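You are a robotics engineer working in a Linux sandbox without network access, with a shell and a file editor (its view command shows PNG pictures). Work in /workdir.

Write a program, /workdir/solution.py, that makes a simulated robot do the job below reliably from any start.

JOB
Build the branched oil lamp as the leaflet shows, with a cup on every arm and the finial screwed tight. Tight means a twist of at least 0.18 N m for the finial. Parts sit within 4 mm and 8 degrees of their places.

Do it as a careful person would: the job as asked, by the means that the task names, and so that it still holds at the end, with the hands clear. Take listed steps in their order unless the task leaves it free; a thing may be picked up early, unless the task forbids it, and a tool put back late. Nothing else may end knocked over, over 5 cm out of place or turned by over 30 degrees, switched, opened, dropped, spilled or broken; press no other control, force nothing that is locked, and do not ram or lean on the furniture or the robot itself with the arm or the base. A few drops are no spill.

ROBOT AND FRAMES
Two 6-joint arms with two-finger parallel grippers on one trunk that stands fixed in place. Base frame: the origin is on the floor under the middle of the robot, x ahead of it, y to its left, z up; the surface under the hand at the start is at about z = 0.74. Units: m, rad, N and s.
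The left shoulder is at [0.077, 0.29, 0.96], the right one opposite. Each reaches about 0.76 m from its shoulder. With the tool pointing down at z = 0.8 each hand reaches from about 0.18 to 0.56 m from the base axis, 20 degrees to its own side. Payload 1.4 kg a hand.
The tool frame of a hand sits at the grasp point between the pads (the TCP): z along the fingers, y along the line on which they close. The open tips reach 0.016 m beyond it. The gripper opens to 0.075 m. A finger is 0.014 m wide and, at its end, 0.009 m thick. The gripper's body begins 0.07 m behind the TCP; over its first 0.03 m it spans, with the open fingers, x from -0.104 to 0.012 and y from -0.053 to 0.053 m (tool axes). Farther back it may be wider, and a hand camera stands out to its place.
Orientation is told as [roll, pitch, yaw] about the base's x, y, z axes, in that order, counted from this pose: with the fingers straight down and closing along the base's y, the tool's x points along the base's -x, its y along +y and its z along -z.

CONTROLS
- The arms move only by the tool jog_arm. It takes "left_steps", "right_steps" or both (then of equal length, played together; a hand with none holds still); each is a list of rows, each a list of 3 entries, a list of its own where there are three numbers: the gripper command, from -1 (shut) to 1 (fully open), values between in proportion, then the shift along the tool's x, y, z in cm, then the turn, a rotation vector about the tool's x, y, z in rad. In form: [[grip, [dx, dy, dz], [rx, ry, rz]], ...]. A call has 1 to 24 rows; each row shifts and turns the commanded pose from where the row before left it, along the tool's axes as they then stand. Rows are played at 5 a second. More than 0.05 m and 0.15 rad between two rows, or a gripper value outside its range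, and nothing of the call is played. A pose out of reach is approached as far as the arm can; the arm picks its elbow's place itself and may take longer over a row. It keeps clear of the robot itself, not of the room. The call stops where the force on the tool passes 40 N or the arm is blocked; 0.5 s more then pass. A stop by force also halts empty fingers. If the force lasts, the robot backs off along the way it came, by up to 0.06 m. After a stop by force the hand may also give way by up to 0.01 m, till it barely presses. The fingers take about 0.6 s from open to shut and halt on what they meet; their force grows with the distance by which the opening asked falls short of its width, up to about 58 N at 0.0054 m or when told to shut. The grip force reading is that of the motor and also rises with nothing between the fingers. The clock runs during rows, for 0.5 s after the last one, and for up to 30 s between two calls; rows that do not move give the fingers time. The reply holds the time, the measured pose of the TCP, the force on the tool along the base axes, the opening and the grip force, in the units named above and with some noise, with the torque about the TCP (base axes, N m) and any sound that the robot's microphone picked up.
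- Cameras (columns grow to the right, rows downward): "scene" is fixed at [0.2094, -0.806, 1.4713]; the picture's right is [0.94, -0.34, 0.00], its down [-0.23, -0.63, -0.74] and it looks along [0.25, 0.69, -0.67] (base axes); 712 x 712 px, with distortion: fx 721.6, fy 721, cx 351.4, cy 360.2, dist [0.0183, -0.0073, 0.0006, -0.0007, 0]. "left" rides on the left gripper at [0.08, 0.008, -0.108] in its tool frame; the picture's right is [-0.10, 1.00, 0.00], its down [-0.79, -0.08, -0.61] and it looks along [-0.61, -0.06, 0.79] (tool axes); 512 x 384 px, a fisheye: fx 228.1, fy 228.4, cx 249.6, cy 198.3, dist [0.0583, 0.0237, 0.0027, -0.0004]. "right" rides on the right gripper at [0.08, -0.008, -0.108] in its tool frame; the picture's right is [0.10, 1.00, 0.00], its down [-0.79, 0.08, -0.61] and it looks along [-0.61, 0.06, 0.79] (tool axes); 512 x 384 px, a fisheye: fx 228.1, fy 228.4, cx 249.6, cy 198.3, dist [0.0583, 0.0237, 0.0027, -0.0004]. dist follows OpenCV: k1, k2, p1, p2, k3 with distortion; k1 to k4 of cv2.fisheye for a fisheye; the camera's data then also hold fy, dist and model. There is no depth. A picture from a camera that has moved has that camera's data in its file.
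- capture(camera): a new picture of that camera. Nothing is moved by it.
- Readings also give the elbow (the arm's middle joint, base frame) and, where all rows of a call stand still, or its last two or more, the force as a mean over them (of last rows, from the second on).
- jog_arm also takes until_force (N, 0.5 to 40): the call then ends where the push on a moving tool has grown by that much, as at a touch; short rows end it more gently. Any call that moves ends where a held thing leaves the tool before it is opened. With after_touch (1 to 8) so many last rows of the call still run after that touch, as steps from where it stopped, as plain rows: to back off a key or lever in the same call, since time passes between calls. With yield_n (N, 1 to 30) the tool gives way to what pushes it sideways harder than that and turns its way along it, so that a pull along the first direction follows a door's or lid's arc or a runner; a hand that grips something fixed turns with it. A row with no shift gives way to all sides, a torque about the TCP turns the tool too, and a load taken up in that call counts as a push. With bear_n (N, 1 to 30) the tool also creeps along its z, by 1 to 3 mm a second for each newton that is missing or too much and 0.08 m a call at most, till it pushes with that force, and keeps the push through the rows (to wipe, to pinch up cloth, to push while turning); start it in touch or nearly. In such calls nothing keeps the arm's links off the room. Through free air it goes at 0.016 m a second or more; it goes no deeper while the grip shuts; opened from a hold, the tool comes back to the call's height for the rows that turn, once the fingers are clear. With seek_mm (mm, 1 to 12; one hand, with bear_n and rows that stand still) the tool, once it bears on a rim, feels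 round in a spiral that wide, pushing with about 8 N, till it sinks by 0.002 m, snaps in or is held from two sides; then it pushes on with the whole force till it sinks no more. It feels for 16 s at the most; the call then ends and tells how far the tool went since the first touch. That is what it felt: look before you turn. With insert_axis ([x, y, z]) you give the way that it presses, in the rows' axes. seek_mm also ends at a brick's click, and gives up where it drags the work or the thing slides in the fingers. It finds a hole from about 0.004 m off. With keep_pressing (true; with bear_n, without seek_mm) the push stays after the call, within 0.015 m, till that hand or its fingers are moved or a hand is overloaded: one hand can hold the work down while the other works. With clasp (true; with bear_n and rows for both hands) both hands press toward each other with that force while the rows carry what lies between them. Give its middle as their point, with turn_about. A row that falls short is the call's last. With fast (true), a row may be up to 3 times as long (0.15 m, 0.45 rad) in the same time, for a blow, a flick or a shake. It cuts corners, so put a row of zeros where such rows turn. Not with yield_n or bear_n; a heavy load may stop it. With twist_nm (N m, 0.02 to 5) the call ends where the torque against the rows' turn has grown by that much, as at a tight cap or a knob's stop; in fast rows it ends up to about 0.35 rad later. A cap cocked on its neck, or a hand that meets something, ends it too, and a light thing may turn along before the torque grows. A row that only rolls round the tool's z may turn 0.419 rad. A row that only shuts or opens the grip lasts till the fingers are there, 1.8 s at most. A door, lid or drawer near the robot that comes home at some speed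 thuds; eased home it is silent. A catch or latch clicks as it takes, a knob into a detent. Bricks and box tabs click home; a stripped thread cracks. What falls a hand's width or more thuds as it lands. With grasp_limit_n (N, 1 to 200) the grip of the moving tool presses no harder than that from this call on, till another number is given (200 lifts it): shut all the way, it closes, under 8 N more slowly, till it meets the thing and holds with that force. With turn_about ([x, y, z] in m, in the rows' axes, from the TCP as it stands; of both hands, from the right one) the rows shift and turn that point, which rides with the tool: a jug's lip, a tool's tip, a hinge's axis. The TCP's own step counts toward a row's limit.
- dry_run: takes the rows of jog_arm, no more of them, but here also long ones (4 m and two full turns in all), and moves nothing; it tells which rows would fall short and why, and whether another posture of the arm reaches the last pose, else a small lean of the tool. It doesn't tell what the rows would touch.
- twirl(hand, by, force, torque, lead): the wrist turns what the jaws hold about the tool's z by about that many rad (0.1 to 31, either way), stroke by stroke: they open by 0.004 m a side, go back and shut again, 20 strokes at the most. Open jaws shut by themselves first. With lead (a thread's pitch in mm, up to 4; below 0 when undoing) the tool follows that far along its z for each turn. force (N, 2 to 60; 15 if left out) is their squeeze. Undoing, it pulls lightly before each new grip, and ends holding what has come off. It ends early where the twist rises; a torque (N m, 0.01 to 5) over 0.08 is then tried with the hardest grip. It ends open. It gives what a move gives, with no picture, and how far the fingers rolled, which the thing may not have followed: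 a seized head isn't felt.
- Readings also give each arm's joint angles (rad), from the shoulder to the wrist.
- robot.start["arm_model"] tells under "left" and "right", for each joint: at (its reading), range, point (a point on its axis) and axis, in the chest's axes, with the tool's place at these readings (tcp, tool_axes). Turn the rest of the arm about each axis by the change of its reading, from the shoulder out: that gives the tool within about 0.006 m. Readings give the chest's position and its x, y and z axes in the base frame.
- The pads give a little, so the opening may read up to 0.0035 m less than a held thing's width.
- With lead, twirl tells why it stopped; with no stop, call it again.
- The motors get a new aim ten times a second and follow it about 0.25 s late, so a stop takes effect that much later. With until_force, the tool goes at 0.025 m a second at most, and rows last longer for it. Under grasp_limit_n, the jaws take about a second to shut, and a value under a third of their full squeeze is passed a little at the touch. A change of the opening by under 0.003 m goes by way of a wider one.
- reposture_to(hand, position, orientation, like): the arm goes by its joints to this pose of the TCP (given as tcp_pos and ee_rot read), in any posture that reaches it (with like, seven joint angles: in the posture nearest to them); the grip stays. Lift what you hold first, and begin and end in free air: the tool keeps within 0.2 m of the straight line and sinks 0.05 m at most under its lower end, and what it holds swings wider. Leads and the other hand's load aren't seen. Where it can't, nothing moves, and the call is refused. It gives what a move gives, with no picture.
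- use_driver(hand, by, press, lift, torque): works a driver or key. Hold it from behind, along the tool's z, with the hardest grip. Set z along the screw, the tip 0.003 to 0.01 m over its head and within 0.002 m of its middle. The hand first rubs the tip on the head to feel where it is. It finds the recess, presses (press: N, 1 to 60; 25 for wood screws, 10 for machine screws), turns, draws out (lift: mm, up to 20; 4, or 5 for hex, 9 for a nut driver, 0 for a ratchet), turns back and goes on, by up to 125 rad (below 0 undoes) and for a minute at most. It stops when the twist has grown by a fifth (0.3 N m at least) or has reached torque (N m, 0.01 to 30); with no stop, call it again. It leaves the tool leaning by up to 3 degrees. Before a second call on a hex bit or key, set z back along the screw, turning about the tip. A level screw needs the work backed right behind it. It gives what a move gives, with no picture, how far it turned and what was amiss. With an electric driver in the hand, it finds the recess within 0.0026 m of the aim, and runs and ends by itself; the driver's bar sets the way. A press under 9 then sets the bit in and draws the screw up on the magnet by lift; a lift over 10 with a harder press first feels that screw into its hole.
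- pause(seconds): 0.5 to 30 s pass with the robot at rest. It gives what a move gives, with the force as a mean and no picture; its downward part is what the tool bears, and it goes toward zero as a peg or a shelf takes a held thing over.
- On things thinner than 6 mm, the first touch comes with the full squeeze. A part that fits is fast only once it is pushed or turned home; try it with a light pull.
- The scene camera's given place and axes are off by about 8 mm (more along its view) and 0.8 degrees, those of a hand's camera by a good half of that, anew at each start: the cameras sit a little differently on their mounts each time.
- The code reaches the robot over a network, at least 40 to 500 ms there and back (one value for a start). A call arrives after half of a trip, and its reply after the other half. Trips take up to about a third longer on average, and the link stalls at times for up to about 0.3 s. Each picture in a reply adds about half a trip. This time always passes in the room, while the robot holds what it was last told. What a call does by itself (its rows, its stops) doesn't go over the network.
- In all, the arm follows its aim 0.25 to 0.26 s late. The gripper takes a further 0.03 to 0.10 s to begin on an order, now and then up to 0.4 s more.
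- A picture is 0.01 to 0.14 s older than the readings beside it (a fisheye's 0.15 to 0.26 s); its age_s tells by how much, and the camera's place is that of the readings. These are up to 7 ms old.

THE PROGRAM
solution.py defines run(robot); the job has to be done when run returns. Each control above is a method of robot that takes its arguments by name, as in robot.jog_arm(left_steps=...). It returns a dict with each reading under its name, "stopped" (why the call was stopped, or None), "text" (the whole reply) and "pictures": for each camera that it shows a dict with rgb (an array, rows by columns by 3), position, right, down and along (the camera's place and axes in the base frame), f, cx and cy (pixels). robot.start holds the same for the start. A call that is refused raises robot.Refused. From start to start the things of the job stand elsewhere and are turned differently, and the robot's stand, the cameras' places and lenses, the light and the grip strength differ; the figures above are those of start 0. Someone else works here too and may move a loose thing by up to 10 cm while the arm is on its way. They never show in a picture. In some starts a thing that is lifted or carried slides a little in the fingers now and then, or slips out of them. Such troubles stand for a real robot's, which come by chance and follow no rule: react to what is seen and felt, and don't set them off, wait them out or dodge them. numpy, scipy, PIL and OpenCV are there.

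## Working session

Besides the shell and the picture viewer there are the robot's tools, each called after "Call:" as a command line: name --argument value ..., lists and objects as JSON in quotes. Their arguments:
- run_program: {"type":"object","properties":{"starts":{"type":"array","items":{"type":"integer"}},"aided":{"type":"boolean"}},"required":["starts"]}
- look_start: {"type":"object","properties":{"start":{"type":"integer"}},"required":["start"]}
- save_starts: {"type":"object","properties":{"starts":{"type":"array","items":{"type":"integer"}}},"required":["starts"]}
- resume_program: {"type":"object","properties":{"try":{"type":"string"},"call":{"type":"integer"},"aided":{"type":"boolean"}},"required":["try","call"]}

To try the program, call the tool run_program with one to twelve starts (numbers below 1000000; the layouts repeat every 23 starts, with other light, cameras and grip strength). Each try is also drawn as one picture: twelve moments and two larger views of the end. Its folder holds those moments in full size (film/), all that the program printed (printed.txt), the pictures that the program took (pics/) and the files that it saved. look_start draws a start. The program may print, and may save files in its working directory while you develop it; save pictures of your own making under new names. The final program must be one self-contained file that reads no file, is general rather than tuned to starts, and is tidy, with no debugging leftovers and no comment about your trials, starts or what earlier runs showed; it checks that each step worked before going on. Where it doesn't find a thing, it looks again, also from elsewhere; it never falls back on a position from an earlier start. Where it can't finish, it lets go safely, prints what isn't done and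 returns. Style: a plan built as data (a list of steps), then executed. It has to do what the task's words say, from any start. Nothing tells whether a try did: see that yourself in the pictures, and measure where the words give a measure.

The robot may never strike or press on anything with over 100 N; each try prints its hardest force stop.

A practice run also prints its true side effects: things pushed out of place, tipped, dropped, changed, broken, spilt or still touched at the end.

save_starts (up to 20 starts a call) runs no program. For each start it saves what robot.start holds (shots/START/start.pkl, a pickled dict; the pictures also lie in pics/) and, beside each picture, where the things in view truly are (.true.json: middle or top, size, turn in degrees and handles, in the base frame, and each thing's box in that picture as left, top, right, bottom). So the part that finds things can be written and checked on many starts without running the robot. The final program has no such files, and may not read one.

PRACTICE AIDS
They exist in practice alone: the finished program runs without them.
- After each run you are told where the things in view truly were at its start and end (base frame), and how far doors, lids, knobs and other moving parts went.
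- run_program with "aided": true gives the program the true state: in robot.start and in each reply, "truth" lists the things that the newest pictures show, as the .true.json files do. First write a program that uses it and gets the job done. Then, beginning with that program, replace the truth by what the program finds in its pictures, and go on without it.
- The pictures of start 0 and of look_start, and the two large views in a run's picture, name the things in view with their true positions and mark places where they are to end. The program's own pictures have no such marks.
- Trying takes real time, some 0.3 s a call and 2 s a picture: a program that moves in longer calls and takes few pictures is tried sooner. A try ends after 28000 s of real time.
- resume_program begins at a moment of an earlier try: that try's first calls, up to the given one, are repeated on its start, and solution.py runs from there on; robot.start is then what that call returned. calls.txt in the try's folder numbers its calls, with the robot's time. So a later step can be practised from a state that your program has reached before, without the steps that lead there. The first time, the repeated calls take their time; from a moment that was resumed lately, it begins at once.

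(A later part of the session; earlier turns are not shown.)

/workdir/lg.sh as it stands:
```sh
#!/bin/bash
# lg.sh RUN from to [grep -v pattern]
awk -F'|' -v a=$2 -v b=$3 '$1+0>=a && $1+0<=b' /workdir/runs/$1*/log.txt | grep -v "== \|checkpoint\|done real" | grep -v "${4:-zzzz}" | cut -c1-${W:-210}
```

```bash
cd /workdir && cat src/skills.py
```

```text
# ---------------------------------------------------------------- taking and putting

LIGHT, FIRM, HARDEST = 12, 30, 200  # grip forces
LIFT = 13                           # how much of the lamp's weight a hand takes, within its payload


@contextmanager
def retreating(retreat):
    """Gets a hand out of a tight place before a trouble is passed on."""
    try:
        yield
    except Trouble:
        retreat()
        raise


def in_hand(hand, thing, place):
    """Makes a thing the hand's own. Between the pads it may slide and swing; it rolls only in a loose hold."""
    degrees = (1, 4, 1) if hand.hold.firm else (8, 6, 8) if thing.kind in HUBS else (2, 5, 2)
    thing.put(hand, place, spread((2, 0.7, 2), degrees, inv(hand.tool) @ place))


def still_there(bench, thing, views):
    """Fits a thing that is about to be taken to new pictures; tells whether they show it. Of the lamp, the rod will do."""
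    there = bench.confirm(thing, views) or bench.brass_at(thing, views)[0] > 0.45
    return thing is bench.lamp and borne_out(bench.refit(thing.family[:2], views, True)[thing.guests[0]]) > 0.45 or there


def reach_for(bench, hand, thing, grasp):
    """Brings the open fingers round a thing, by what the hand's camera shows. For a lying arm they touch the table."""
    passed = thing.host is hand.other
    hand.grip(grasp.opening)
    bench.go(hand, drawn_back(thing.place @ grasp.start, STANDOFF))
    with retreating(lambda: hand.glide(drawn_back(thing.place @ grasp.start, STANDOFF))):
        for back in (0.02, 0.0):
            views = [bench.eyes.look(hand)] + [hand.other.view] * passed
            bench.check_rack(views[0])
            gone = [] if passed else bench.gone(views[0])
            if thing not in gone and not still_there(bench, thing, views):
                gone.append(thing)
            for lost in gone * (not passed):
                bench.lose(lost)
            if gone:
                raise Trouble(f'the {gone[0].kind} is not where it was')
            tool = drawn_back(thing.place @ grasp.start, back)
            clearance = skin_of(gripper(hand.side, tool, grasp.opening)[4:])[:, 2].min() - TABLE
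            flat = thing.kind in HUBS and clearance < 0.005
            hand.settle(moved(tool, 0.002 * flat * EZ), 0.002 if back else 0.0012)
        if flat:
            hand.glide(moved(tool, -(clearance + 0.005) * EZ), 0.002)


def take_hold(bench, hand, thing, grasp, force=FIRM):
    """Shuts the fingers on a thing. If its width is not what it should be, the thing has to be looked for anew."""
    place = thing.place @ grasp.start @ inv(grasp.tools)
    place = moved(place, -apply(inv(hand.tool) @ place, grasp.pinch)[1] * hand.tool[:3, 1])
    hand.grip(0.0, grasp_limit_n=force)
    log('  width %.1f of %.1f' % (hand.width * 1e3, grasp.width * 1e3))
    if not -0.005 < hand.width - grasp.width < (0.003 if grasp.firm else 0.006):
        hand.grip(max(grasp.opening, hand.width + SLACK))
        hand.glide(drawn_back(hand.tool, STANDOFF))
        if thing.host is None:
            bench.lose(thing)
        raise Trouble(f'the fingers did not close on the {thing.kind} as they should')
    hand.hold, hand.mishaps, grasp.width = grasp, 0, max(grasp.width, hand.width)
    in_hand(hand, thing, place)


def see_hold(bench, hand, others=()):
    """Finds how a part sits in the fingers; tells whether the pictures show it there."""
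    thing = hand.load
    if hand.width < 0.003:
        raise Slip(thing)
    hand.sure = bench.confirm(thing, [bench.eyes.look(hand), *others])
    return hand.sure


def check_hold(bench, hand, others=()):
    if not see_hold(bench, hand, others):
        raise Trouble(f'the {hand.load.kind} does not sit in the fingers as it should')


def pick(bench, hand, thing, grasp):
    bench.latest = [(thing.kind, grasp.pinch)]
    reach_for(bench, hand, thing, grasp)
    take_hold(bench, hand, thing, grasp)
    hand.glide(moved(hand.tool, 0.04 * EZ))
    check_hold(bench, hand)


def let_go(hand, place, host=None, slack=SLACK):
    """Eases a part's weight on to the table or its host, opens the fingers and draws them back."""
    hand.contact = hand.weight * EZ
    with suppress(Slip):
        hand.glide(hand.tool)
        hand.grip(hand.hold.width + slack)
    hand.contact, hand.bias, hand.opening = np.zeros(3), np.zeros(6), min(hand.hold.width + slack, Hand.OPEN)
    if host:
        hand.load.put(host, place, looseness(hand.load.kind))
    else:
        hand.load.lay(place)
    hand.glide(drawn_back(hand.tool, 0.045))


def put_down(bench, hand, place, lean):
    """Sets a part down on the table, and finds where it has come to rest."""
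    thing = hand.load
    bench.go(hand, moved(place, 0.03 * EZ) @ hand.grasp)
    seen = see_hold(bench, hand)
    bench.check_rack(hand.view)
    if seen:
        hand.settle(moved(place, 0.006 * EZ) @ hand.grasp, 0.002)
    hand.glide(moved(place, -0.002 * EZ) @ hand.grasp, 0.004)
    let_go(hand, lain(thing, place, lean), slack=SLACK if seen else 3 * SLACK)
    if not seen or bench.confirm(thing, [bench.eyes.look(hand)]) < 0.8:
        hand.grip(hand.width + 3 * SLACK)           # in case it hangs between the fingers
        bench.lose(thing)
        bench.find_missing()


def drag(hand, start, end):
    """Slides the held lamp from one place on the table to another, with most of its weight in the hand."""
    way = (end - start)[:3, 3]
    hand.contact = (hand.weight - LIFT) * (EZ - 0.5 * way / max(np.linalg.norm(way), 0.01))
    hand.follow([between(start, end, s) @ hand.grasp for s in np.linspace(0, 1, 3 + pieces(np.linalg.norm(way), 0.01))])
    log('  slid', untwist(inv(end @ hand.grasp) @ hand.tool) * U, hand.force, hand.width)


def feel_yaw(hand, place, grasp):
    """Turns the place of the lamp as its square rod is turned, by the rod's widths from three bearings."""
    bearings, widths, yaws = [], [], np.radians(np.arange(-45, 45, 0.5))
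    for turn in (-0.25, 0.25, 0.0):
        hand.grip(0.02)
        hand.glide(place @ pose(spin(2, turn)) @ grasp, shake=True)
        hand.grip(0.0, grasp_limit_n=LIGHT)
        x, y = (inv(place) @ hand.tool)[:2, 1]
        bearings, widths = bearings + [np.arctan2(y, x)], widths + [hand.width]
    off = yaws[:, None] - bearings
    misses = widths - 0.008 * (np.abs(np.cos(off)) + np.abs(np.sin(off)))
    best = (misses.var(1) + 0.3 * misses.mean(1) ** 2).argmin()
    log('  felt', np.array(bearings), np.array(widths) * 1e3, np.degrees(yaws[best]), misses[best] * 1e3)
    return place @ pose(spin(2, yaws[best]))


def slide(bench, hand, grasp, goal):
    """Slides the lamp over the table by its rod. It turns only while it slides, so a long turn takes some swaying."""
    def standing():
        place = foot.place
        return pose(swing(place[:3, 2], EZ) @ place[:3, :3], np.r_[apply(place, grasp.pinch)[:2], TABLE])

    foot = bench.lamp
    bench.park(hand.other)
    reach_for(bench, hand, foot, grasp)
    take_hold(bench, hand, foot, grasp, HARDEST)
    start = standing()
    distance, turn = gap(start, goal)
    sways = [(-1) ** k * SWAY for k in range(int(np.ceil((turn / 5 - distance) / 0.04)))]
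    corners = np.array([start[:3, 3]] + [goal[:3, 3] + sway for sway in sways + [0]])
    along = np.r_[0, np.cumsum(np.linalg.norm(np.diff(corners, axis=0), axis=1) + 0.001)]
    for corner, share in zip(corners[1:], along[1:] / along[-1]):
        drag(hand, standing(), pose(between(start, goal, share)[:3, :3], corner))
    for _ in range(2):
        if gap(standing(), goal)[0] > 0.01:
            drag(hand, standing(), goal)
    place, hand.contact = standing(), hand.weight * EZ
    hand.glide(hand.tool)
    let_go(hand, feel_yaw(hand, place, inv(place) @ hand.tool) if hand.width > 0.0083 else place)
    bench.yaw_known = True
    bench.align_lamp()


def hand_over(bench, giver, take, place):
    taker, thing = giver.other, giver.load
    bench.go(giver, place @ giver.grasp)
    check_hold(bench, giver)
    reach_for(bench, taker, thing, take)
    take_hold(bench, taker, thing, take)
    giver.grip(giver.hold.width + SLACK)
    giver.glide(drawn_back(giver.tool, 0.05))
    check_hold(bench, taker, [bench.eyes.look(giver)])
    bench.park(giver)


# ---------------------------------------------------------------- mounting

GAP = 0.003                         # how far above its host a part is lined up
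TAPS = 0.0007 * np.sqrt(np.arange(18))[:, None] * spin(2, 2.4 * np.arange(18))[:, :, 0]       # where to try, round the aim


def watch_seat(bench, way, view):
    """A low picture of a seat by the free hand, from out of the way.

    It looks across the line of sight of another picture; the finial, though, shows only between the fingers."""
    def liking(toward):
        return -2.5 * (toward @ sight) ** 2 - 4 * (toward[:, 2] - 0.3) ** 2

    sight = way.hand.tool[:3, 1] if way.kind == 'finial' else unit((view.at[:3, 3] - way.mouth) * (1, 1, 0))
    return bench.watch(way.hand.other, way.mouth, liking, 0.12, 0.035, Obstacles((way.path(), 0.004)))


def line_up(bench, way, watchers):
    """Brings a held part just over its seat, by pictures that show both; gives the hands that now watch the seat."""
    hand, thing = way.hand, way.hand.load
    host = bench.mounted('bowl')[0] if way.kind == 'finial' else way.hosts         # the bowl hides most of the rod
    views = [bench.eyes.glance(each) for each in [hand] + watchers]
    views += watch_seat(bench, way, views[-1])
    things = [thing, host] + [host.host] * (host.kind in (*HUBS, 'bowl'))
    for doubtful in (thing, host, None):
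        seen = bench.refit(things, views, True, way.mouth)
        if min(borne_out(seen[thing]), borne_out(seen[host])) > 0.45:
            break
        if doubtful and borne_out(seen[doubtful]) <= 0.45:
            bench.confirm(doubtful, views)
    log('  off', untwist(inv(way.hosts.place @ way.seats) @ thing.place) * U - [0, 0, lead(way.kind) * 1000, 0, 0, 0])
    hand.sure = borne_out(seen[thing]) >= 0.35
    if not hand.sure:
        raise Trouble(f'the {thing.kind} does not sit in the fingers as it should')
    if borne_out(seen[host]) < 0.25:
        bench.lose(bench.lamp)
        raise Trouble(f'the {host.kind} is not where it was')
    hand.settle(way.aim(lead(way.kind) + (hover(way.kind) if way.kind == 'finial' else GAP)), 0.001)
    return [hand.other] * (len(views) > 1)


def tap(way, aside, depth=0.006):
    """Sets a part down on its host, a little beside its aim; tells how far it got below the host's top."""
    top = lead(way.kind)
    way.hand.follow([moved(way.aim(top + height), aside) for height in np.r_[GAP, GAP, -np.arange(0, depth + 0.001, 0.003)]])
    log('  tap', aside[:2] * 1e3, (way.hand.tool - way.aim(top))[:3, 3] * 1e3)
    return top - way.height


def enter(way):
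    """Taps a part on its host, here and there about its aim, till it goes in; tells whether it did.

    A cup's pin is short, so its top is felt first: by taps to either side, where the cup can't go on."""
    hand, cup = way.hand, way.kind == 'cup'
    if cup:
        depth = min(tap(way, side * hand.tool[:3, 1], 0.009) for side in (-0.006, 0.006))
        hand.load.at = hand.load.at @ shift(z=depth)
    return any(tap(way, aside, 0.009 if cup else 0.006) > 0.003 for aside in TAPS)


def caught(hand):
    """Whether the thread holds the finial against a light pull."""
    tool = hand.tool
    hand.glide(moved(tool, 0.008 * EZ), 0.003)
    log('  pulled', (hand.tool - tool)[:3, 3] * 1e3)
    return (hand.tool - tool)[2, 3] < 0.0015


def find_thread(way):
    """Taps the finial on the rod till it drops on to the thread. The drop is small, so the rod's top is felt first."""
    hand, depths = way.hand, []
    for side in (-0.006, 0.006) * 2:
        if caught(hand):
            return True
        depths.append(tap(way, side * hand.tool[:3, 1], 0.009))
        if side > 0:
            hand.load.at = hand.load.at @ shift(z=min(depths[-2:]))
    return any(caught(hand) or tap(way, 1.4 * aside, 0.009) > 0.0012 for aside in TAPS) or caught(hand)


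def sink(way, height):
    """Lowers a part to a height over its seat, bit by bit, wiggling it where it sticks; tells whether it got there."""
    for _ in range(12):
        goal = max(height, way.height - 0.02)
        way.hand.glide(way.aim(goal), 0.005, shake=goal == height)
        if way.height > goal + 0.007:
            turns = [pose(spin(2, yaw)) for yaw in (0.1, 0.2, 0.1, 0, -0.1, -0.2, -0.1, 0)]
            way.hand.follow([way.aim(goal + 0.005, turn) for turn in turns], True)
            log('  wiggled', (way.height - goal) * 1e3)
        if goal == height or way.height > goal + 0.012:
            break
    return way.height < height + 0.007


def lift_off(way, height):
    """Lifts a part off its seat, stretch by stretch; tells whether it came."""
    for _ in range(12):
        way.hand.glide(way.aim(min(way.height + 0.025, height)), 0.006)
        if way.height > height - 0.004:
            return True
    return False


def plug(bench, way, watchers):
    """Pushes an arm's peg down its socket, or a cup down its pin; tells whether it is felt and seen to be there."""
    sink(way, -0.003)
    felt = way.height < 0.004 or way.kind in HUBS
    log('  pushed', way.height * 1e3)
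    bench.refit([way.hand.load, way.hosts], [bench.eyes.glance(each) for each in [way.hand] + watchers], True, way.mouth)
    log('  plugged', untwist(inv(way.hosts.place @ way.seats) @ way.hand.load.place) * U)
    return felt and way.height < 0.003


def thread(bench, way, watchers):
    """Lowers a part down the rod; tells whether it went."""
    hand, thing = way.hand, way.hand.load
    if way.pivot:
        if not sink(way, way.turning):
            return False
        place, grasp = thing.place, hand.hold.as_held(hand)
        hand.grip(0.0, grasp_limit_n=LIGHT)
        hand.follow([place @ grasp.pivoted(s * way.pivot).tools for s in np.linspace(0, 1, 12)])
        hand.grip(0.0, grasp_limit_n=FIRM)
        in_hand(hand, thing, place)
        bench.confirm(thing, [bench.eyes.glance(hand)])
    return sink(way, way.drop - 0.001) or bool(way.pivot)


class Strokes:
    """The strokes by which a hand turns the finial down its thread."""
    PITCH, TRAVEL = 0.00125 / (2 * np.pi), 0.0065       # how far it sinks for each rad, and in all
    SNUG, TIGHT = 0.15, 0.35                            # twists, as they are read: the joints' friction is in them

    def __init__(self, hand):
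        self.hand, self.home, self.axis, self.turned = hand, hand.tool, hand.load.place[:3, 3], 0.0

    def aim(self, angle, lift=0.0):
        """The tool's pose at some angle into a stroke."""
        sunk = min(self.PITCH * (self.turned + angle), self.TRAVEL)
        return moved(shift(*self.axis) @ pose(spin(2, -angle)) @ shift(*-self.axis) @ self.home, (lift - sunk) * EZ)

    @property
    def angle(self):
        return -untwist(self.hand.tool @ inv(self.home))[5]

    @property
    def twist(self):
        return min(self.hand.torque[2], -self.hand.torque @ self.hand.reading[:3, 2])

    def turn(self):
        """Makes a stroke; tells whether the finial has come to bear. A free stroke shows where the thread's axis lies."""
        hand, start = self.hand, self.hand.tool
        with suppress(Slip):
            stop = hand.follow([self.aim(angle) for angle in np.linspace(self.angle, STROKE, 21)[1:]], twist_nm=self.SNUG)
            log('  stroke %.1f %.2f' % (self.turned, self.angle), stop, 'off', (hand.tool - self.aim(self.angle))[:3, 3] * 1e3, 'F', hand.force, 'T', hand.torque, '%.2f w %.1f' % (self.twist, hand.width * 1e3))
            if not stop and self.twist < self.SNUG:
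                stroke = (hand.tool @ inv(start))[:2, :2]
                self.axis[:2] = np.linalg.solve(np.eye(2) - stroke, hand.tool[:2, 3] - stroke @ start[:2, 3])
                return False
        return True

    def regrip(self, force):
        """Goes back with open fingers, for the next stroke."""
        hand, angle = self.hand, self.angle
        with suppress(Slip):
            hand.glide(hand.tool, shake=True)
            hand.grip(0.042)
        hand.opening = 0.042
        hand.follow([self.aim(back, 0.004) for back in np.linspace(angle, 0, 2 + pieces(abs(angle), 0.12))])
        self.turned += angle
        with suppress(Trouble):
            hand.settle(self.aim(0), 0.0015)
        hand.grip(0.0, grasp_limit_n=force)
        log('  regrip', force, 'off', (hand.tool - self.aim(0))[:3, 3] * 1e3, 'w %.1f' % (hand.width * 1e3))
        if hand.width < 0.012:
            raise Slip(hand.load)

    def tighten(self):
        """Makes a stroke by small steps, till the twist has twice been read as tight; tells whether it has."""
        twists = [0.0]
        with suppress(Slip):
            for angle in np.arange(0.05, STROKE, 0.05):
                self.hand.follow([self.aim(angle)])
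                twists.append(self.twist)
                log('  tighten %.3f %.3f' % (angle, self.angle), 'off', (self.hand.tool - self.aim(self.angle))[:3, 3] * 1e3, 'F', self.hand.force, 'T', self.hand.torque, '%.2f w %.1f' % (self.twist, self.hand.width * 1e3))
                if min(twists[-2:]) > self.TIGHT:
                    return True
        return False


def screw(bench, way, watchers=()):
    """Starts the finial on its thread and turns it till it is tight; tells whether the thread took it."""
    hand = way.hand
    hand.contact = (hand.weight + 3) * EZ
    hand.glide(hand.tool, shake=True)
    strokes = Strokes(hand)
    snug, hand.contact = strokes.turn(), hand.weight * EZ
    hand.glide(hand.tool, shake=True)
    if not caught(hand):
        hand.contact = np.zeros(3)
        return False
    for _ in range(24):
        strokes.regrip(HARDEST if snug else FIRM)
        bench.tight = snug and strokes.tighten()
        if bench.tight:
            break
        snug = strokes.twist > strokes.SNUG if snug else strokes.turn()
    return True


def sits(bench, thing, views, slack):
    """Whether the pictures show a part on its seat. It can't lie deeper than that: there the host's place is at fault."""
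    if not views or bench.confirm(thing, views) < 0.6:
        return False
    off = inv(thing.seat) @ thing.at
    log('  sits', untwist(off) * U)
    return (np.linalg.norm(off[:2, 3]) < 0.0035 + slack and -0.006 < off[2, 3] < 0.004 + slack
            and off[2, 2] > np.cos(0.12 + 30 * slack))


def check_seat(bench, thing, views, slack=0.0):
    """Makes sure that a part is on its seat, with a closer look if these pictures leave a doubt."""
    if not sits(bench, thing, views, slack):
        thing.at, views = thing.seat, bench.look_round(thing.middle, (-0.8, 0.0, 0.8), 0.5, 0.12, 0.04)
        bench.refit([thing.host], views)
        if not sits(bench, thing, views, slack):
            host = thing.host
            bench.lose(thing)
            raise Trouble(f'the {thing.kind} does not sit on the {host.kind}')


def insert(bench, way):
    """Gets a held part from over its seat on to it, in several tries; gives the hands that watch."""
    begin, finish = (find_thread, screw) if way.kind == 'finial' else (enter, thread if way.kind in HEIGHTS else plug)
    watchers = line_up(bench, way, [])
    for _ in range(4):
        watchers = line_up(bench, way, watchers)
        if begin(way) and finish(bench, way, watchers):
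            return watchers
        if not lift_off(way, lead(way.kind) + GAP):
            return watchers
    raise Trouble(f'the {way.kind} does not go on the {way.hosts.kind}')


def release(bench, way, watchers=()):
    """Lets a mounted part go, and checks that it sits right."""
    thing = way.hand.load
    log('  end', untwist(inv(way.hosts.place @ way.seats) @ thing.place) * U)
    thing.seat = way.seats
    let_go(way.hand, way.hosts.place @ thing.seat, way.hosts)
    check_seat(bench, thing, [bench.eyes.glance(each) for each in (way.hand, *watchers)])


def seat(bench, way):
    """Mounts the part that a hand holds. One that can't be lifted off again is let go where it is."""
    above, watchers = lead(way.kind) + hover(way.kind), []
    bench.go(way.hand, way.aim(above))
    see_hold(bench, way.hand)
    try:
        watchers = insert(bench, way)
    except Trouble as trouble:
        if not isinstance(trouble, Slip) and lift_off(way, above):
            raise
    release(bench, way, watchers)
```

```bash
cd /workdir && cat w2.py; W=200 ./lg.sh 031_start118 540 660 "plan_" | cut -c1-190 | head -150
```

```text
import re,glob,sys
kind=sys.argv[1]
for f in sorted(glob.glob('runs/02[89]_*/log.txt')+glob.glob('runs/03*/log.txt')):
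    L=open(f).read().split('\n'); out=[]
    for i,l in enumerate(L):
        if ' > seat' in l and kind in l:
            taps=[];res=[];last='';ok='';side=l.split()[3][0]
            for m in L[i+1:]:
                if ' > ' in m or '==' in m: break
                nums=lambda s:[float(x) for x in re.findall(r'-?\d+\.?\d*',s)]
                if ' tap ' in m: taps.append(nums(m.split('] [')[1])[2])
                if ' glide' in m and taps: last=nums(m.split('glide')[1])
                if 'plugged' in m: res.append('%.1f/%d>%.1f'%(last[2],last[5],nums(m.split('plugged')[1])[2]))
                if 'PRINT' in m: ok='!!!'+m.split('|')[0]
            out.append('%s%s %s%s'%(side,('%dx%.1f'%(len(taps),taps[-1]) if taps else ''),','.join(res),ok))
    if out: print(f[5:17],' | '.join(out))
542|1516   fit long arm [-0.  -0.   0.   0.1  0.1  0. ] l=0.65 s=0.74/66 loc [1]
545|1524   fit long arm [ 0.4 -0.7  0.2  0.  -0.1 -0. ] l=0.63 s=0.63/64,0.65/90 | cross hub [ 1.1  0.5 -0.6  0.3 -0.2  0.4] l=0.43 s=0.85/151,0.54/119 loc [0, 1]
545|1524   off [-0.98  0.73 25.78 -0.38  0.33 -0.12]
547|1533    settle [ 1.   1.6 -0.5] [0.6 0.3 0.1]
551|1539   fit long arm [-0.3  0.6 -0.1 -0.4  0.2 -0.1] l=0.54 s=0.72/61,0.80/80,0.48/41 | cross hub [-1.4 -0.9  0.3  0.2 -0.   0. ] l=0.38 s=0.74/124,0.52/115,0.64/121 loc [0, 0, 1]
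551|1539   off [-2.71  0.2   2.6   0.38 -0.57 -0.15]
552|1544    settle [ 0.3  0.1 -0.3]
553|1546   tap [0. 0.] [4.09 3.51 0.66]
554|1548   tap [-0.52  0.47] [-0.94  0.84 -2.96]
555|1551   tap [ 0.09 -0.99] [ 0.19 -0.6  -6.37]
556|1555    glide [-0.4  0.8  3.2] F [-2. -3.  5.] w 10.9
556|1555   pushed 0.2498962574806196
558|1555   fit long arm [ 0.4 -0.9  0.3 -0.2  0.2 -0.3] l=0.35 s=0.55/42,1.00/1 | cross hub [-0.1  0.5 -0.2 -0.   0.   0.5] l=0.33 s=0.80/61,0.50/83 loc [0, 0]
558|1555   plugged [ 0.27  0.31  0.52 -0.31  0.03 -0.78]
558|1555   end [ 0.27  0.31  0.52 -0.31  0.03 -0.78]
559|1558    glide [-0.3  0.2  0.3] F [ 0. -2.  2.] w 10.9
561|1562    glide [-1.8  0.9 -2.4] F [6. 1. 1.] w 17.8
563|1562   fit long arm [-0.1 -0.1 -0.1 -0.2 -0.1  0.1] l=0.53 s=0.43/145,0.87/97 loc [0, 0]
563|1562   sits [ 0.1   0.02  0.17  1.14  0.34 -0.22]
563|1562  > pick right cup[386.  60. 754.] grasp pinch [ 0.  0. 24.] z [-0.14 -0.02 -0.99] d 2.3
568|1581   fit cup [-0.  0.  0.  0. -0.  0.] l=0.82 s=0.83/82 loc [1]
570|1591    settle [-0.6  0.2 -2.1] [ 0.5  1.  -1.1]
571|1591   fit cup [-0. -0.  0.  0.  0.  0.] l=0.84 s=0.78/91 loc [1]
575|1609    settle [-0.1 -1.  -1.2] [1.1 0.3 1.3] [-0.1  0.3  1.5] [-0.3 -0.6 -1.9]
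576|1611   width 39.0 of 40.6
577|1613    glide [0.6 0.6 1.2] F [-0. -1. -3.] w 39.0
578|1613   fit cup [ 0.  -0.2  0.2  0.   0.1 -0. ] l=0.80 s=0.78/61 loc [1]
578|1613  > seat right cup pivot -0.00 drop 0.000 tilt 9
581|1622   fit cup [-0.2 -0.1  0.3  0.   0.  -0. ] l=0.04 s=0.63/58 loc [1]
584|1630   fit cup [ 0.7  0.6 -1.   0.   0.3  0. ] l=0.08 s=0.62/59,0.57/21 | long arm [ 0.6 -0.2  1.1 -0.8 -2.5 -0.8] l=0.74 s=0.68/79,0.77/208 | cross hub [ 1.2 -0.4  0.6 -0.1 -0.1  0.5] l
584|1630   off [-3.3  -0.34 25.57 -1.63 -2.23  0.67]
586|1639    settle [ 0.1  1.2 -0.5] [-0.5  0.6 -0.3]
590|1645   fit cup [ 0.8 -0.5 -0.6 -0.  -1.1 -0. ] l=0.16 s=0.43/58,1.00/18,0.73/23 | long arm [ 0.4  0.2 -0.4 -0.1 -0.5  0.2] l=0.81 s=0.67/29,0.79/164,0.80/168 | cross hub [ 0.4  0.5 -0.5 
590|1645   off [-1.01  0.39  2.72 -0.01  0.64 -0.26]
591|1650    settle [ 0.1  0.4 -0.1]
592|1652   tap [ 2.1  -5.61] [ 1.76 -6.41 -6.46]
593|1655   tap [-2.09  5.62] [-2.72  5.78 -7.44]
594|1657   tap [0. 0.] [-1.13 -0.18 -3.27]
595|1662    glide [-0.5 -0.   7.2] F [-2. -1.  4.] w 39.0
596|1668   wiggled 9.472292492139653
596|1668   pushed 6.472292492139653
598|1668   fit cup [ 0.5  0.9  2.   2.  -4.9  0.3] l=0.07 s=0.36/46,0.43/16 | long arm [-0.5  0.1 -1.8  2.7  0.1 -1.5] l=0.67 s=0.29/36,0.73/161 loc [0, 0]
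598|1668   plugged [-4.08 -1.21 11.37  1.47  5.24  2.1 ]
599|1671    glide [3. 2. 2.] F [-3. -1.  2.] w 39.0
604|1680   fit cup [ 2.2 -1.  -6.1  0.1 -0.8 -0.1] l=0.11 s=0.48/45,0.20/15,0.52/30 | long arm [ 0.1  0.2 -1.2  1.1 -1.   2.3] l=0.61 s=0.40/52,0.75/177,0.58/175 | cross hub [-0.7  1.2  0.4 
604|1680   off [-5.78 -1.53  0.93  1.29  0.63 -2.3 ]
608|1698    settle [1.1 0.4 1. ] [-0.5  0.8  0.4] [-0.1  0.7  1. ] [-0.   0.4  0. ]
609|1701   tap [ 2.17 -5.59] [ 0.3  -6.65 -2.5 ]
610|1703   tap [-2.15  5.6 ] [-3.67  3.85 -2.33]
611|1706   tap [0. 0.] [-1.8  -0.58 -1.41]
612|1708   tap [-0.52  0.47] [-2.69  0.74 -1.26]
613|1710   tap [ 0.09 -0.99] [-1.51 -1.61 -1.46]
614|1713   tap [0.74 0.96] [-2.24 -0.03 -1.53]
615|1715   tap [-1.38 -0.24] [-2.18 -0.33 -2.  ]
616|1718   tap [ 1.32 -0.84] [-0.65 -2.19 -1.61]
617|1720   tap [-0.45  1.66] [-1.91 -0.09 -1.75]
618|1722   tap [-0.85 -1.64] [-1.41 -1.55 -2.13]
619|1725   tap [1.86 0.68] [-1.2  -0.71 -1.89]
620|1727   tap [-1.94  0.8 ] [-2.93  0.63 -1.86]
621|1730   tap [ 0.94 -2.  ] [-0.79 -2.58 -1.76]
622|1732   tap [0.69 2.22] [-2.02 -0.07 -2.01]
623|1735   tap [-2.1  -1.22] [-1.44 -1.93 -1.92]
624|1737   tap [ 2.47 -0.54] [ 0.09 -2.77 -1.94]
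625|1740   tap [-1.51  2.14] [-2.58  0.36 -2.05]
626|1742   tap [-0.35 -2.69] [-0.85 -2.95 -2.69]
627|1744   tap [2.14 1.81] [-1.23 -0.59 -2.31]
628|1747   tap [-2.88  0.12] [-2.66 -0.07 -2.27]
629|1748    glide [-0.2 -0.2  0.7] F [-2. -0.  2.] w 38.9
634|1758   fit cup [ 2.2  0.7 -2.7  0.4 -0.8 -0. ] l=0.17 s=0.48/45,0.87/14,0.73/17 | long arm [-0.7 -2.4 -0.6  0.7 -0.9  0.1] l=0.68 s=0.17/33,0.64/176,0.67/170 | cross hub [-0.9 -1.9  0.2 
634|1758   off [-4.86 -2.76  1.97  0.22  0.29 -0.12]
637|1771    settle [ 1.8  1.9 -0.7] [ 0.8  0.6 -0.4] [-0.3 -0.2 -0.6]
638|1774   tap [ 2.17 -5.59] [ -5.42 -10.28  -4.83]
639|1776   tap [-2.17  5.59] [-14.72  -3.31  -7.49]
640|1778   tap [0. 0.] [-17.86 -11.73 -10.22]
641|1783    glide [-18.6 -12.2  -1.2] F [-2. -1.  2.] w 38.4
641|1783   pushed -4.184728724376141
643|1783   fit cup [ 5.1 -0.8 -0.7  1.2 -4.  -0.2] l=0.21 s=0.49/39,0.54/12 | long arm [-0.3 -0.2  0.6 -0.5 -0.2  1. ] l=0.72 s=1.00/5,0.72/141 loc [0, 0]
643|1783   plugged [16.53  9.79 -3.98  1.22 -0.65 -1.21]
643|1783   end [16.53  9.79 -3.98  1.22 -0.65 -1.21]
644|1786    glide [-5.4 -2.5 -0.5] F [-0. -1.  1.] w 38.4
645|1788    SOUND ['heard: thud, thud']
646|1790    glide [-1.2  2.7 -2.1] F [ 0. -0. -2.] w 47.6
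648|1790   fit cup [ 0.2 -0.1 -0.   0.2  1.6 -0.1] l=0.13 s=0.21/83,0.17/114 loc [0, 0]
656|1815   fit long arm [-0.9 -0.4  0.8 -0.8 -0.9  0.1] l=0.09 s=0.27/155,0.17/82,0.29/112 loc [1, 1, 0]
656|1815   fit cup [ 0.2  0.  -0.1 -0.2  0.2 -0.4] l=0.07 s=0.12/97,0.28/109,0.28/118 loc [1, 1, 0]
656|1815 PRINT mount cup 1 of 6: the cup does not sit on the long arm
```

```bash
cd /workdir && cat src/hand.py src/parts.py
```

```text
# ---------------------------------------------------------------- moving a hand

class Trouble(Exception):
    """A step did not work out."""


class Slip(Trouble):
    """A part has slipped out of the fingers."""

    def __init__(self, thing):
        super().__init__(f'the {thing.kind} slipped out of the fingers')
        self.thing = thing


class Hand:
    """One arm with its gripper and camera: its readings, its command, and its ways of moving."""
    OPEN = 0.075
    LEVER = np.array([0.4, 0.45, 0.35, 0.28, 0.2, 0.12])      # how far the hand moves for a turn of each joint
    FRICTION = np.radians([0.14, 0.45, -0.35, 0.32, 0.14, -0.17])     # how far each joint may stick off its aim
    STIFFNESS = np.array([80, 80, 80, 10, 10, 10])                    # N m per rad
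    SHAKE = np.r_[np.linspace(2, 0.4, 14) * (-1) ** np.arange(14), 0]     # a dying shake brings the joints to their aims

    def __init__(self, robot, side):
        self.robot, self.side, self.linkage = robot, side, Linkage(side)
        self.offset, self.opening, self.guests, self.hold, self.other = np.eye(4), self.OPEN, [], None, None
        self.lens, self.view, self.rng = Lens(robot.start['pictures'][side]), None, np.random.default_rng(0)
        self.sure, self.mishaps, self.reply, self.contact, self.bias = True, 0, robot.start, np.zeros(3), np.zeros(6)
        self.note(robot.start)
        self.command = self.reading

    def note(self, reply):
        turn = Rotation.from_euler('xyz', reply[self.side + '_ee_rot']).as_matrix()
        self.reading = pose(turn @ DOWN, reply[self.side + '_tcp_pos'])
        self.q, self.width = inverse(self.side, self.reading)[0], reply[self.side + '_width']
        self.force = np.array(reply.get(self.side + '_mean force', reply[self.side + '_contact_force']), float)
        self.torque = np.array(reply[self.side + '_torque'], float)

    def call(self, control, **arguments):
        self.reply = getattr(self.robot, control)(**arguments)
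        self.note(self.reply)
        self.other.note(self.reply)

    @property
    def tool(self):
        """Where the tool truly is."""
        return self.offset @ self.linkage.tool(self.q)

    def joints(self, tool):
        return self.linkage.joints(inv(self.offset) @ tool)

    def rough_joints(self, tool):
        """Joint angles without the small bends, and their room: quick for many poses."""
        q, room = inverse(self.side, inv(self.linkage.base(self.linkage.numbers)) @ tool)
        q = q - self.linkage.numbers[:6]
        return q, np.minimum(room, np.minimum(q - Q_LOW, Q_HIGH - q).min(-1))

    def solids(self, q=None, width=None, seen=False):
        """The solids of the gripper, and then those of the limbs."""
        frames = [self.offset @ f for f in self.linkage.frames(self.q if q is None else q)]
        return (gripper(self.side, frames[5], self.width if width is None else width, seen)
                + [(shape, frames[k]) for k, shape in LIMBS])

    @property
    def place(self):
        """Where the camera truly is."""
        return self.tool @ self.linkage.mount

    @property
    def chain(self):
        return [(self.view, False)]

    def trust(self, view):
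        """Corrects the hand's place by that of its newest picture."""
        self.offset = view.at @ inv(self.linkage.tool(view.q) @ self.linkage.mount)

    @property
    def load(self):
        return self.guests[0] if self.guests else None

    @property
    def weight(self):
        return sum(WEIGHTS[thing.kind] for load in self.guests for thing in load.family)

    @property
    def grasp(self):
        """The tool's pose on what it holds."""
        return inv(self.linkage.mount @ self.load.at)

    def bulk(self, q=None, width=None):
        """The solids of the arm and of what it holds."""
        solids, back = self.solids(q, width), inv(self.tool)
        return solids + [(thing.shape, solids[0][1] @ back @ thing.place) for load in self.guests for thing in load.family]

    def room(self, obstacles, q, enough=Obstacles.AMPLE, least=-0.004):
        return np.minimum(obstacles.room(self.bulk(q), enough, least), self.off_trunk(q, self.width, enough, least))

    def off_trunk(self, q, width, enough, least):
        """How much nearer to the trunk the robot would let the gripper come."""
        return KEEP_OUT.room(gripper(self.side, forward(self.side, q), width), enough, least)

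    def play(self, aims, rest=0, **options):
        """Plays commanded poses as rows; tells why they were cut short, if they were."""
        aims = list(aims) + [aims[-1] if len(aims) else self.command] * rest
        grip = float(np.clip(2 * self.opening / self.OPEN - 1, -1, 1))
        for first in range(0, len(aims), 24):
            batch = [self.command] + aims[first:first + 24]
            moves = [untwist(inv(a) @ b) for a, b in zip(batch, batch[1:])]
            rows = [[grip, (100 * m[:3]).tolist(), m[3:].tolist()] for m in moves]
            self.call('jog_arm', **{self.side + '_steps': rows}, **options)
            stop = self.reply['stopped'] or ('out of reach' in self.reply['text'] and 'out of reach')
            self.command = self.reading if stop else batch[-1]
            if stop and self.load and 'left the tool' in stop:
                raise Slip(self.load)
            if stop:
                return stop
        return None

    def braced(self, q):
        """What to ask of the soft joints, so that they come to these angles under the load and the contact that is meant."""
        rates = (forward(self.side, q + 1e-6 * np.eye(6)) - forward(self.side, q))[:, :3, 3] / 1e-6
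        q = q + self.bias - rates @ (self.contact - self.weight * EZ) / self.STIFFNESS
        return np.clip(q, Q_LOW + (0.01, 0.01, 0.35, 0.01, 0.01, 0.01), Q_HIGH - 0.01)

    def aims(self, corners):
        """Commanded poses along straight lines between joint angles, in steps that a row allows."""
        aims, last, corners = [], self.command, [self.braced(q) for q in corners]
        for a, b in zip([inverse(self.side, self.command)[0]] + list(corners), corners):
            n = 1
            while True:
                leg = forward(self.side, a + np.linspace(0, 1, n + 1)[1:, None] * (b - a))
                worst = max(max(d / 0.04, t / 0.14) for d, t in map(gap, [last] + list(leg), leg))
                if worst <= 1:
                    break
                n = max(n + 1, int(n * worst))
            aims, last = aims + list(leg), leg[-1]
        return aims

    def route(self, goal, obstacles, slope=0.2, margin=0.012):
        """Joint angles, one after the other, that lead freely to the goal; None if there are none.

        From either end of the way, the room has to grow by this slope till there is the full margin."""
        rng, ends = self.rng, np.array([self.q, goal])
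        tools, slack = forward(self.side, ends), np.minimum(self.room(obstacles, ends) - 0.002, margin)
        away = [moved(T, d) for T in tools for d in (0.05 * EZ, 0.12 * EZ, 0.2 * EZ, -0.05 * T[:3, 2], -0.12 * T[:3, 2])]
        lifted, reach = inverse(self.side, np.array(away))
        drawn = ends[rng.integers(0, 2, 90)] + rng.normal(0, 0.3, (90, 6)) * (1, 0.6, 0.6, 1, 1, 1) - (0, 0.2, 0.2, 0, 0, 0)
        nodes = np.clip(np.vstack([lifted[reach > -0.4], drawn]), Q_LOW + 0.15, Q_HIGH - 0.15)
        nodes[:, 2] = np.maximum(nodes[:, 2], 0.6)
        nodes = np.vstack([ends, nodes])
        cost = np.linalg.norm((nodes[:, None] - nodes) * self.LEVER, axis=-1) + 0.03
        checked = set()
        for attempt in range(150):
            if attempt == 1:
                cramped = 2 + np.nonzero(self.room(obstacles, nodes[2:], margin) < margin)[0]
                cost[cramped], cost[:, cramped] = 0, 0
            before, path = dijkstra(cost, indices=0, return_predecessors=True)[1], [1]
            while path[0] > 0:
                path.insert(0, before[path[0]])
            if path[0] < 0:
                return None
            for a, b in zip(path, path[1:]):
                if (a, b) not in checked:
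                    s = steps(cost[a, b], 0.012)
                    q = nodes[a] + s[:, None] * (nodes[b] - nodes[a])
                    need = (slack + slope * np.linalg.norm((q[:, None] - ends) * self.LEVER, axis=-1) - 0.003).min(1)
                    if (self.room(obstacles, q, margin) < np.minimum(need, margin)).any():
                        cost[a, b] = cost[b, a] = 0
                        break
                    checked.add((a, b))
            else:
                return nodes[path[1:]]
        return None

    def follow(self, tools, shake=False, **options):
        """Leads the tool along true poses, making up for the joints' friction."""
        path, room = self.joints(np.array(tools))
        if room.min() < -0.25:
            return 'out of reach'
        corners, way = [], np.zeros(6)
        for last, q in zip([self.q] + list(path), path):
            way = np.clip(way + (q - last) / 0.002, -1, 1)
            corners.append(q + np.abs(self.FRICTION) * way)
        if shake:
            corners[-1:] = path[-1] + np.outer(self.SHAKE, self.FRICTION)
        return self.play(self.aims(corners), 1, **options)

    def glide(self, tool, pace=0.015, **options):
        """Moves the tool straight to a true pose."""
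        start = self.tool
        distance, angle = gap(start, tool)
        n = max(pieces(distance, pace), pieces(angle, 0.1))
        return self.follow([between(start, tool, s) for s in np.arange(1, n + 1) / n], **options)

    def settle(self, tool, within=0.0012):
        """Glides through free air to a pose, and corrects till the readings agree."""
        bias, pushed = self.bias, np.zeros(3)
        for _ in range(4):
            stop = self.glide(tool, shake=True)
            (distance, angle), short = gap(self.tool, tool), (tool - self.tool)[:3, 3]
            if stop or distance > 0.015 or short @ pushed > 0.0067 ** 2:
                self.bias = bias
                raise Trouble(f'the {self.side} hand was held up')
            gain = np.clip(distance / 0.005, 0.45, 0.85)
            self.bias, pushed = self.bias + gain * (self.joints(tool)[0] - self.q), pushed + gain * short
            if distance < within and angle < 10 * within:
                break

    def travel(self, goal, obstacles, shake=False):
        """Goes through free air to these joint angles; tells whether it got there. If held up, it backs off."""
        self.offset, self.bias, self.contact = np.eye(4), np.zeros(6), np.zeros(3)
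        for slope in (0.5, 0.3, 0.2, 0.2):
            route = self.route(goal, obstacles, slope)
            if route is None:
                continue
            way = np.sign(goal - np.vstack([self.q, route])[-2])
            end = goal + np.outer(self.SHAKE, self.FRICTION) if shake else [goal + 0.8 * way * np.abs(self.FRICTION)]
            trail = [self.command] + self.aims([q for q in route for _ in range(2)] + list(end))
            if not self.play(trail[1:], 1) and gap(self.reading, forward(self.side, goal))[0] < 0.015:
                if shake and not self.load:
                    self.command = between(self.command, self.reading, 0.3)
                return True
            came = np.argmin([np.dot(gap(self.reading, aim), (1, 0.2)) for aim in trail[:-len(end)]])
            back = inverse(self.side, np.array(trail[:max(came, 1)][:-4:-1]))[0]
            self.play(self.aims([*back, *(back[-1] + np.outer(self.SHAKE, self.FRICTION))]), 1)
            self.command = forward(self.side, self.braced(self.q))      # after a stop, only the readings tell the command
        return False

    def grip(self, opening, **options):
        self.opening = min(opening, self.OPEN)
        return self.play([], 2, **options)


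# ---------------------------------------------------------------- the parts (mm; each stands on its origin)

SOCKET = 21.0


def arm_bends(reach):
    return np.array([(0, 6.7), (0.326 * reach, 17.3), (0.62 * reach, 7), (reach - 5.5, 7), (reach - 1.6, 8.6),
                     (reach, 12.5), (reach, 21.5)])


def lamp_arm(reach):
    """An arm; its origin is where the block sits on the hub, and x points to the cup."""
    bends, shape = arm_bends(reach), box(7, 7, (-15.7, 0)) + box(11.2, 11.2, (0, 15.1))
    for a, b in zip(bends, bends[1:]):
        shape += tube(a, b, 3.45)
    seat = turned([(0, 21), (5, 21), (9.4, 22.7), (9.4, 24.5), (2.8, 24.5), (2.8, 32), (0, 32)])
    return (shape + seat.placed(shift(x=reach / 1000))).tidied()


def hub(lobes):
    turns = [pose(spin(2, 2 * np.pi * k / lobes)) for k in range(lobes)]
    lobe = [(26.2, -11.1), (28.2, -10.3), (29.1, -8.2), (29.1, 8.2), (28.2, 10.3), (26.2, 11.1), (11.1, 11.1)]
    corners = np.vstack([lobe[:7 if lobes == 4 else 6] @ T[:2, :2].T for T in turns])
    body = sum((box(58, 22, (0, 18)).placed(T) for T in turns[:lobes // 2]), Shape()).tidied()
    holes = sum((square_hole(SOCKET, 7.7, 18).placed(T) for T in turns), square_hole(0, 8.9, 18))
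    return Shape(body.solids, body.skin, prism_edges(corners, 0, 17.7)) + holes


def rod(side=8.0, taper=195.6, neck=201.8, top=217.6):
    square = np.array([(-1, -1), (1, -1), (1, 1), (-1, 1)]) / 2
    cone = np.vstack([np.c_[square * side, [taper] * 4], np.c_[square * 5.8, [neck] * 4]]) / 1000
    thread = turned([(0, neck), (3.7, neck), (3.7, top - 1.2), (2.7, top), (0, top)])
    return (box(side, side, (23, taper)) + convex(cone) + thread).tidied()


SHAPES = {
    'foot': turned([(0, 0), (73, 0), (73, 7.5), (45, 15), (14, 24), (0, 24)], 0.006),
    'rod': rod(),
    'dish': turned([(0, 0), (47, 0), (58, 6.5), (61.5, 11), (60, 11), (47, 3), (12, 3), (12, 22), (6, 22), (6, 18)], 0.005),
    'short baluster': turned([(0, 0), (12, 0), (12.4, 3.3), (16.7, 9), (17.9, 15), (17, 20), (11.9, 27), (12.3, 30),
                              (6.1, 30), (6.1, 26)]),
    'tall baluster': turned([(0, 0), (12.4, 0), (12.4, 2.7), (9.4, 9), (9.2, 17.5), (13.2, 26), (13.4, 33.3), (9.4, 41.8),
                             (9.2, 51.3), (12.2, 56.4), (12.5, 60), (6.1, 60), (6.1, 56)]),
    'cross hub': hub(4),
    'straight hub': hub(2),
    'long arm': lamp_arm(85),
    'short arm': lamp_arm(48.6),
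    'cup': turned([(0, 0), (9.5, 0), (9.2, 1.8), (7.2, 4.5), (7.6, 8.9), (15.4, 12.3), (19.4, 18.2), (20.5, 26.5),
                   (19.6, 27.8), (18, 22), (8, 13), (0, 12)]),
    'bowl': turned([(0, 0), (12.3, 0), (12.3, 2.3), (9.3, 8), (9.7, 15.7), (22.1, 23), (25.8, 28.1), (26.6, 36.8),
                    (25.4, 36.8), (20, 26), (9.5, 24), (9.5, 36.6), (6.2, 36.6), (6.2, 33)]),
    'finial': turned([(0, 0), (10.5, 0), (12.9, 2.4), (13.2, 11.8), (7.8, 16.3), (7.7, 18), (10.5, 23.5), (6.9, 32.9),
                      (1.5, 43), (0, 43)]),
}
WEIGHTS = {'foot': 18, 'rod': 1, 'dish': 3, 'short baluster': 1.6, 'tall baluster': 1.4, 'cross hub': 2.6,
           'straight hub': 1.6, 'long arm': 0.65, 'short arm': 0.5, 'cup': 0.65, 'bowl': 1.3, 'finial': 1.2}      # N
COUNTS = {kind: {'long arm': 4, 'short arm': 2, 'cup': 6}.get(kind, 1) for kind in SHAPES if kind != 'rod'}
```

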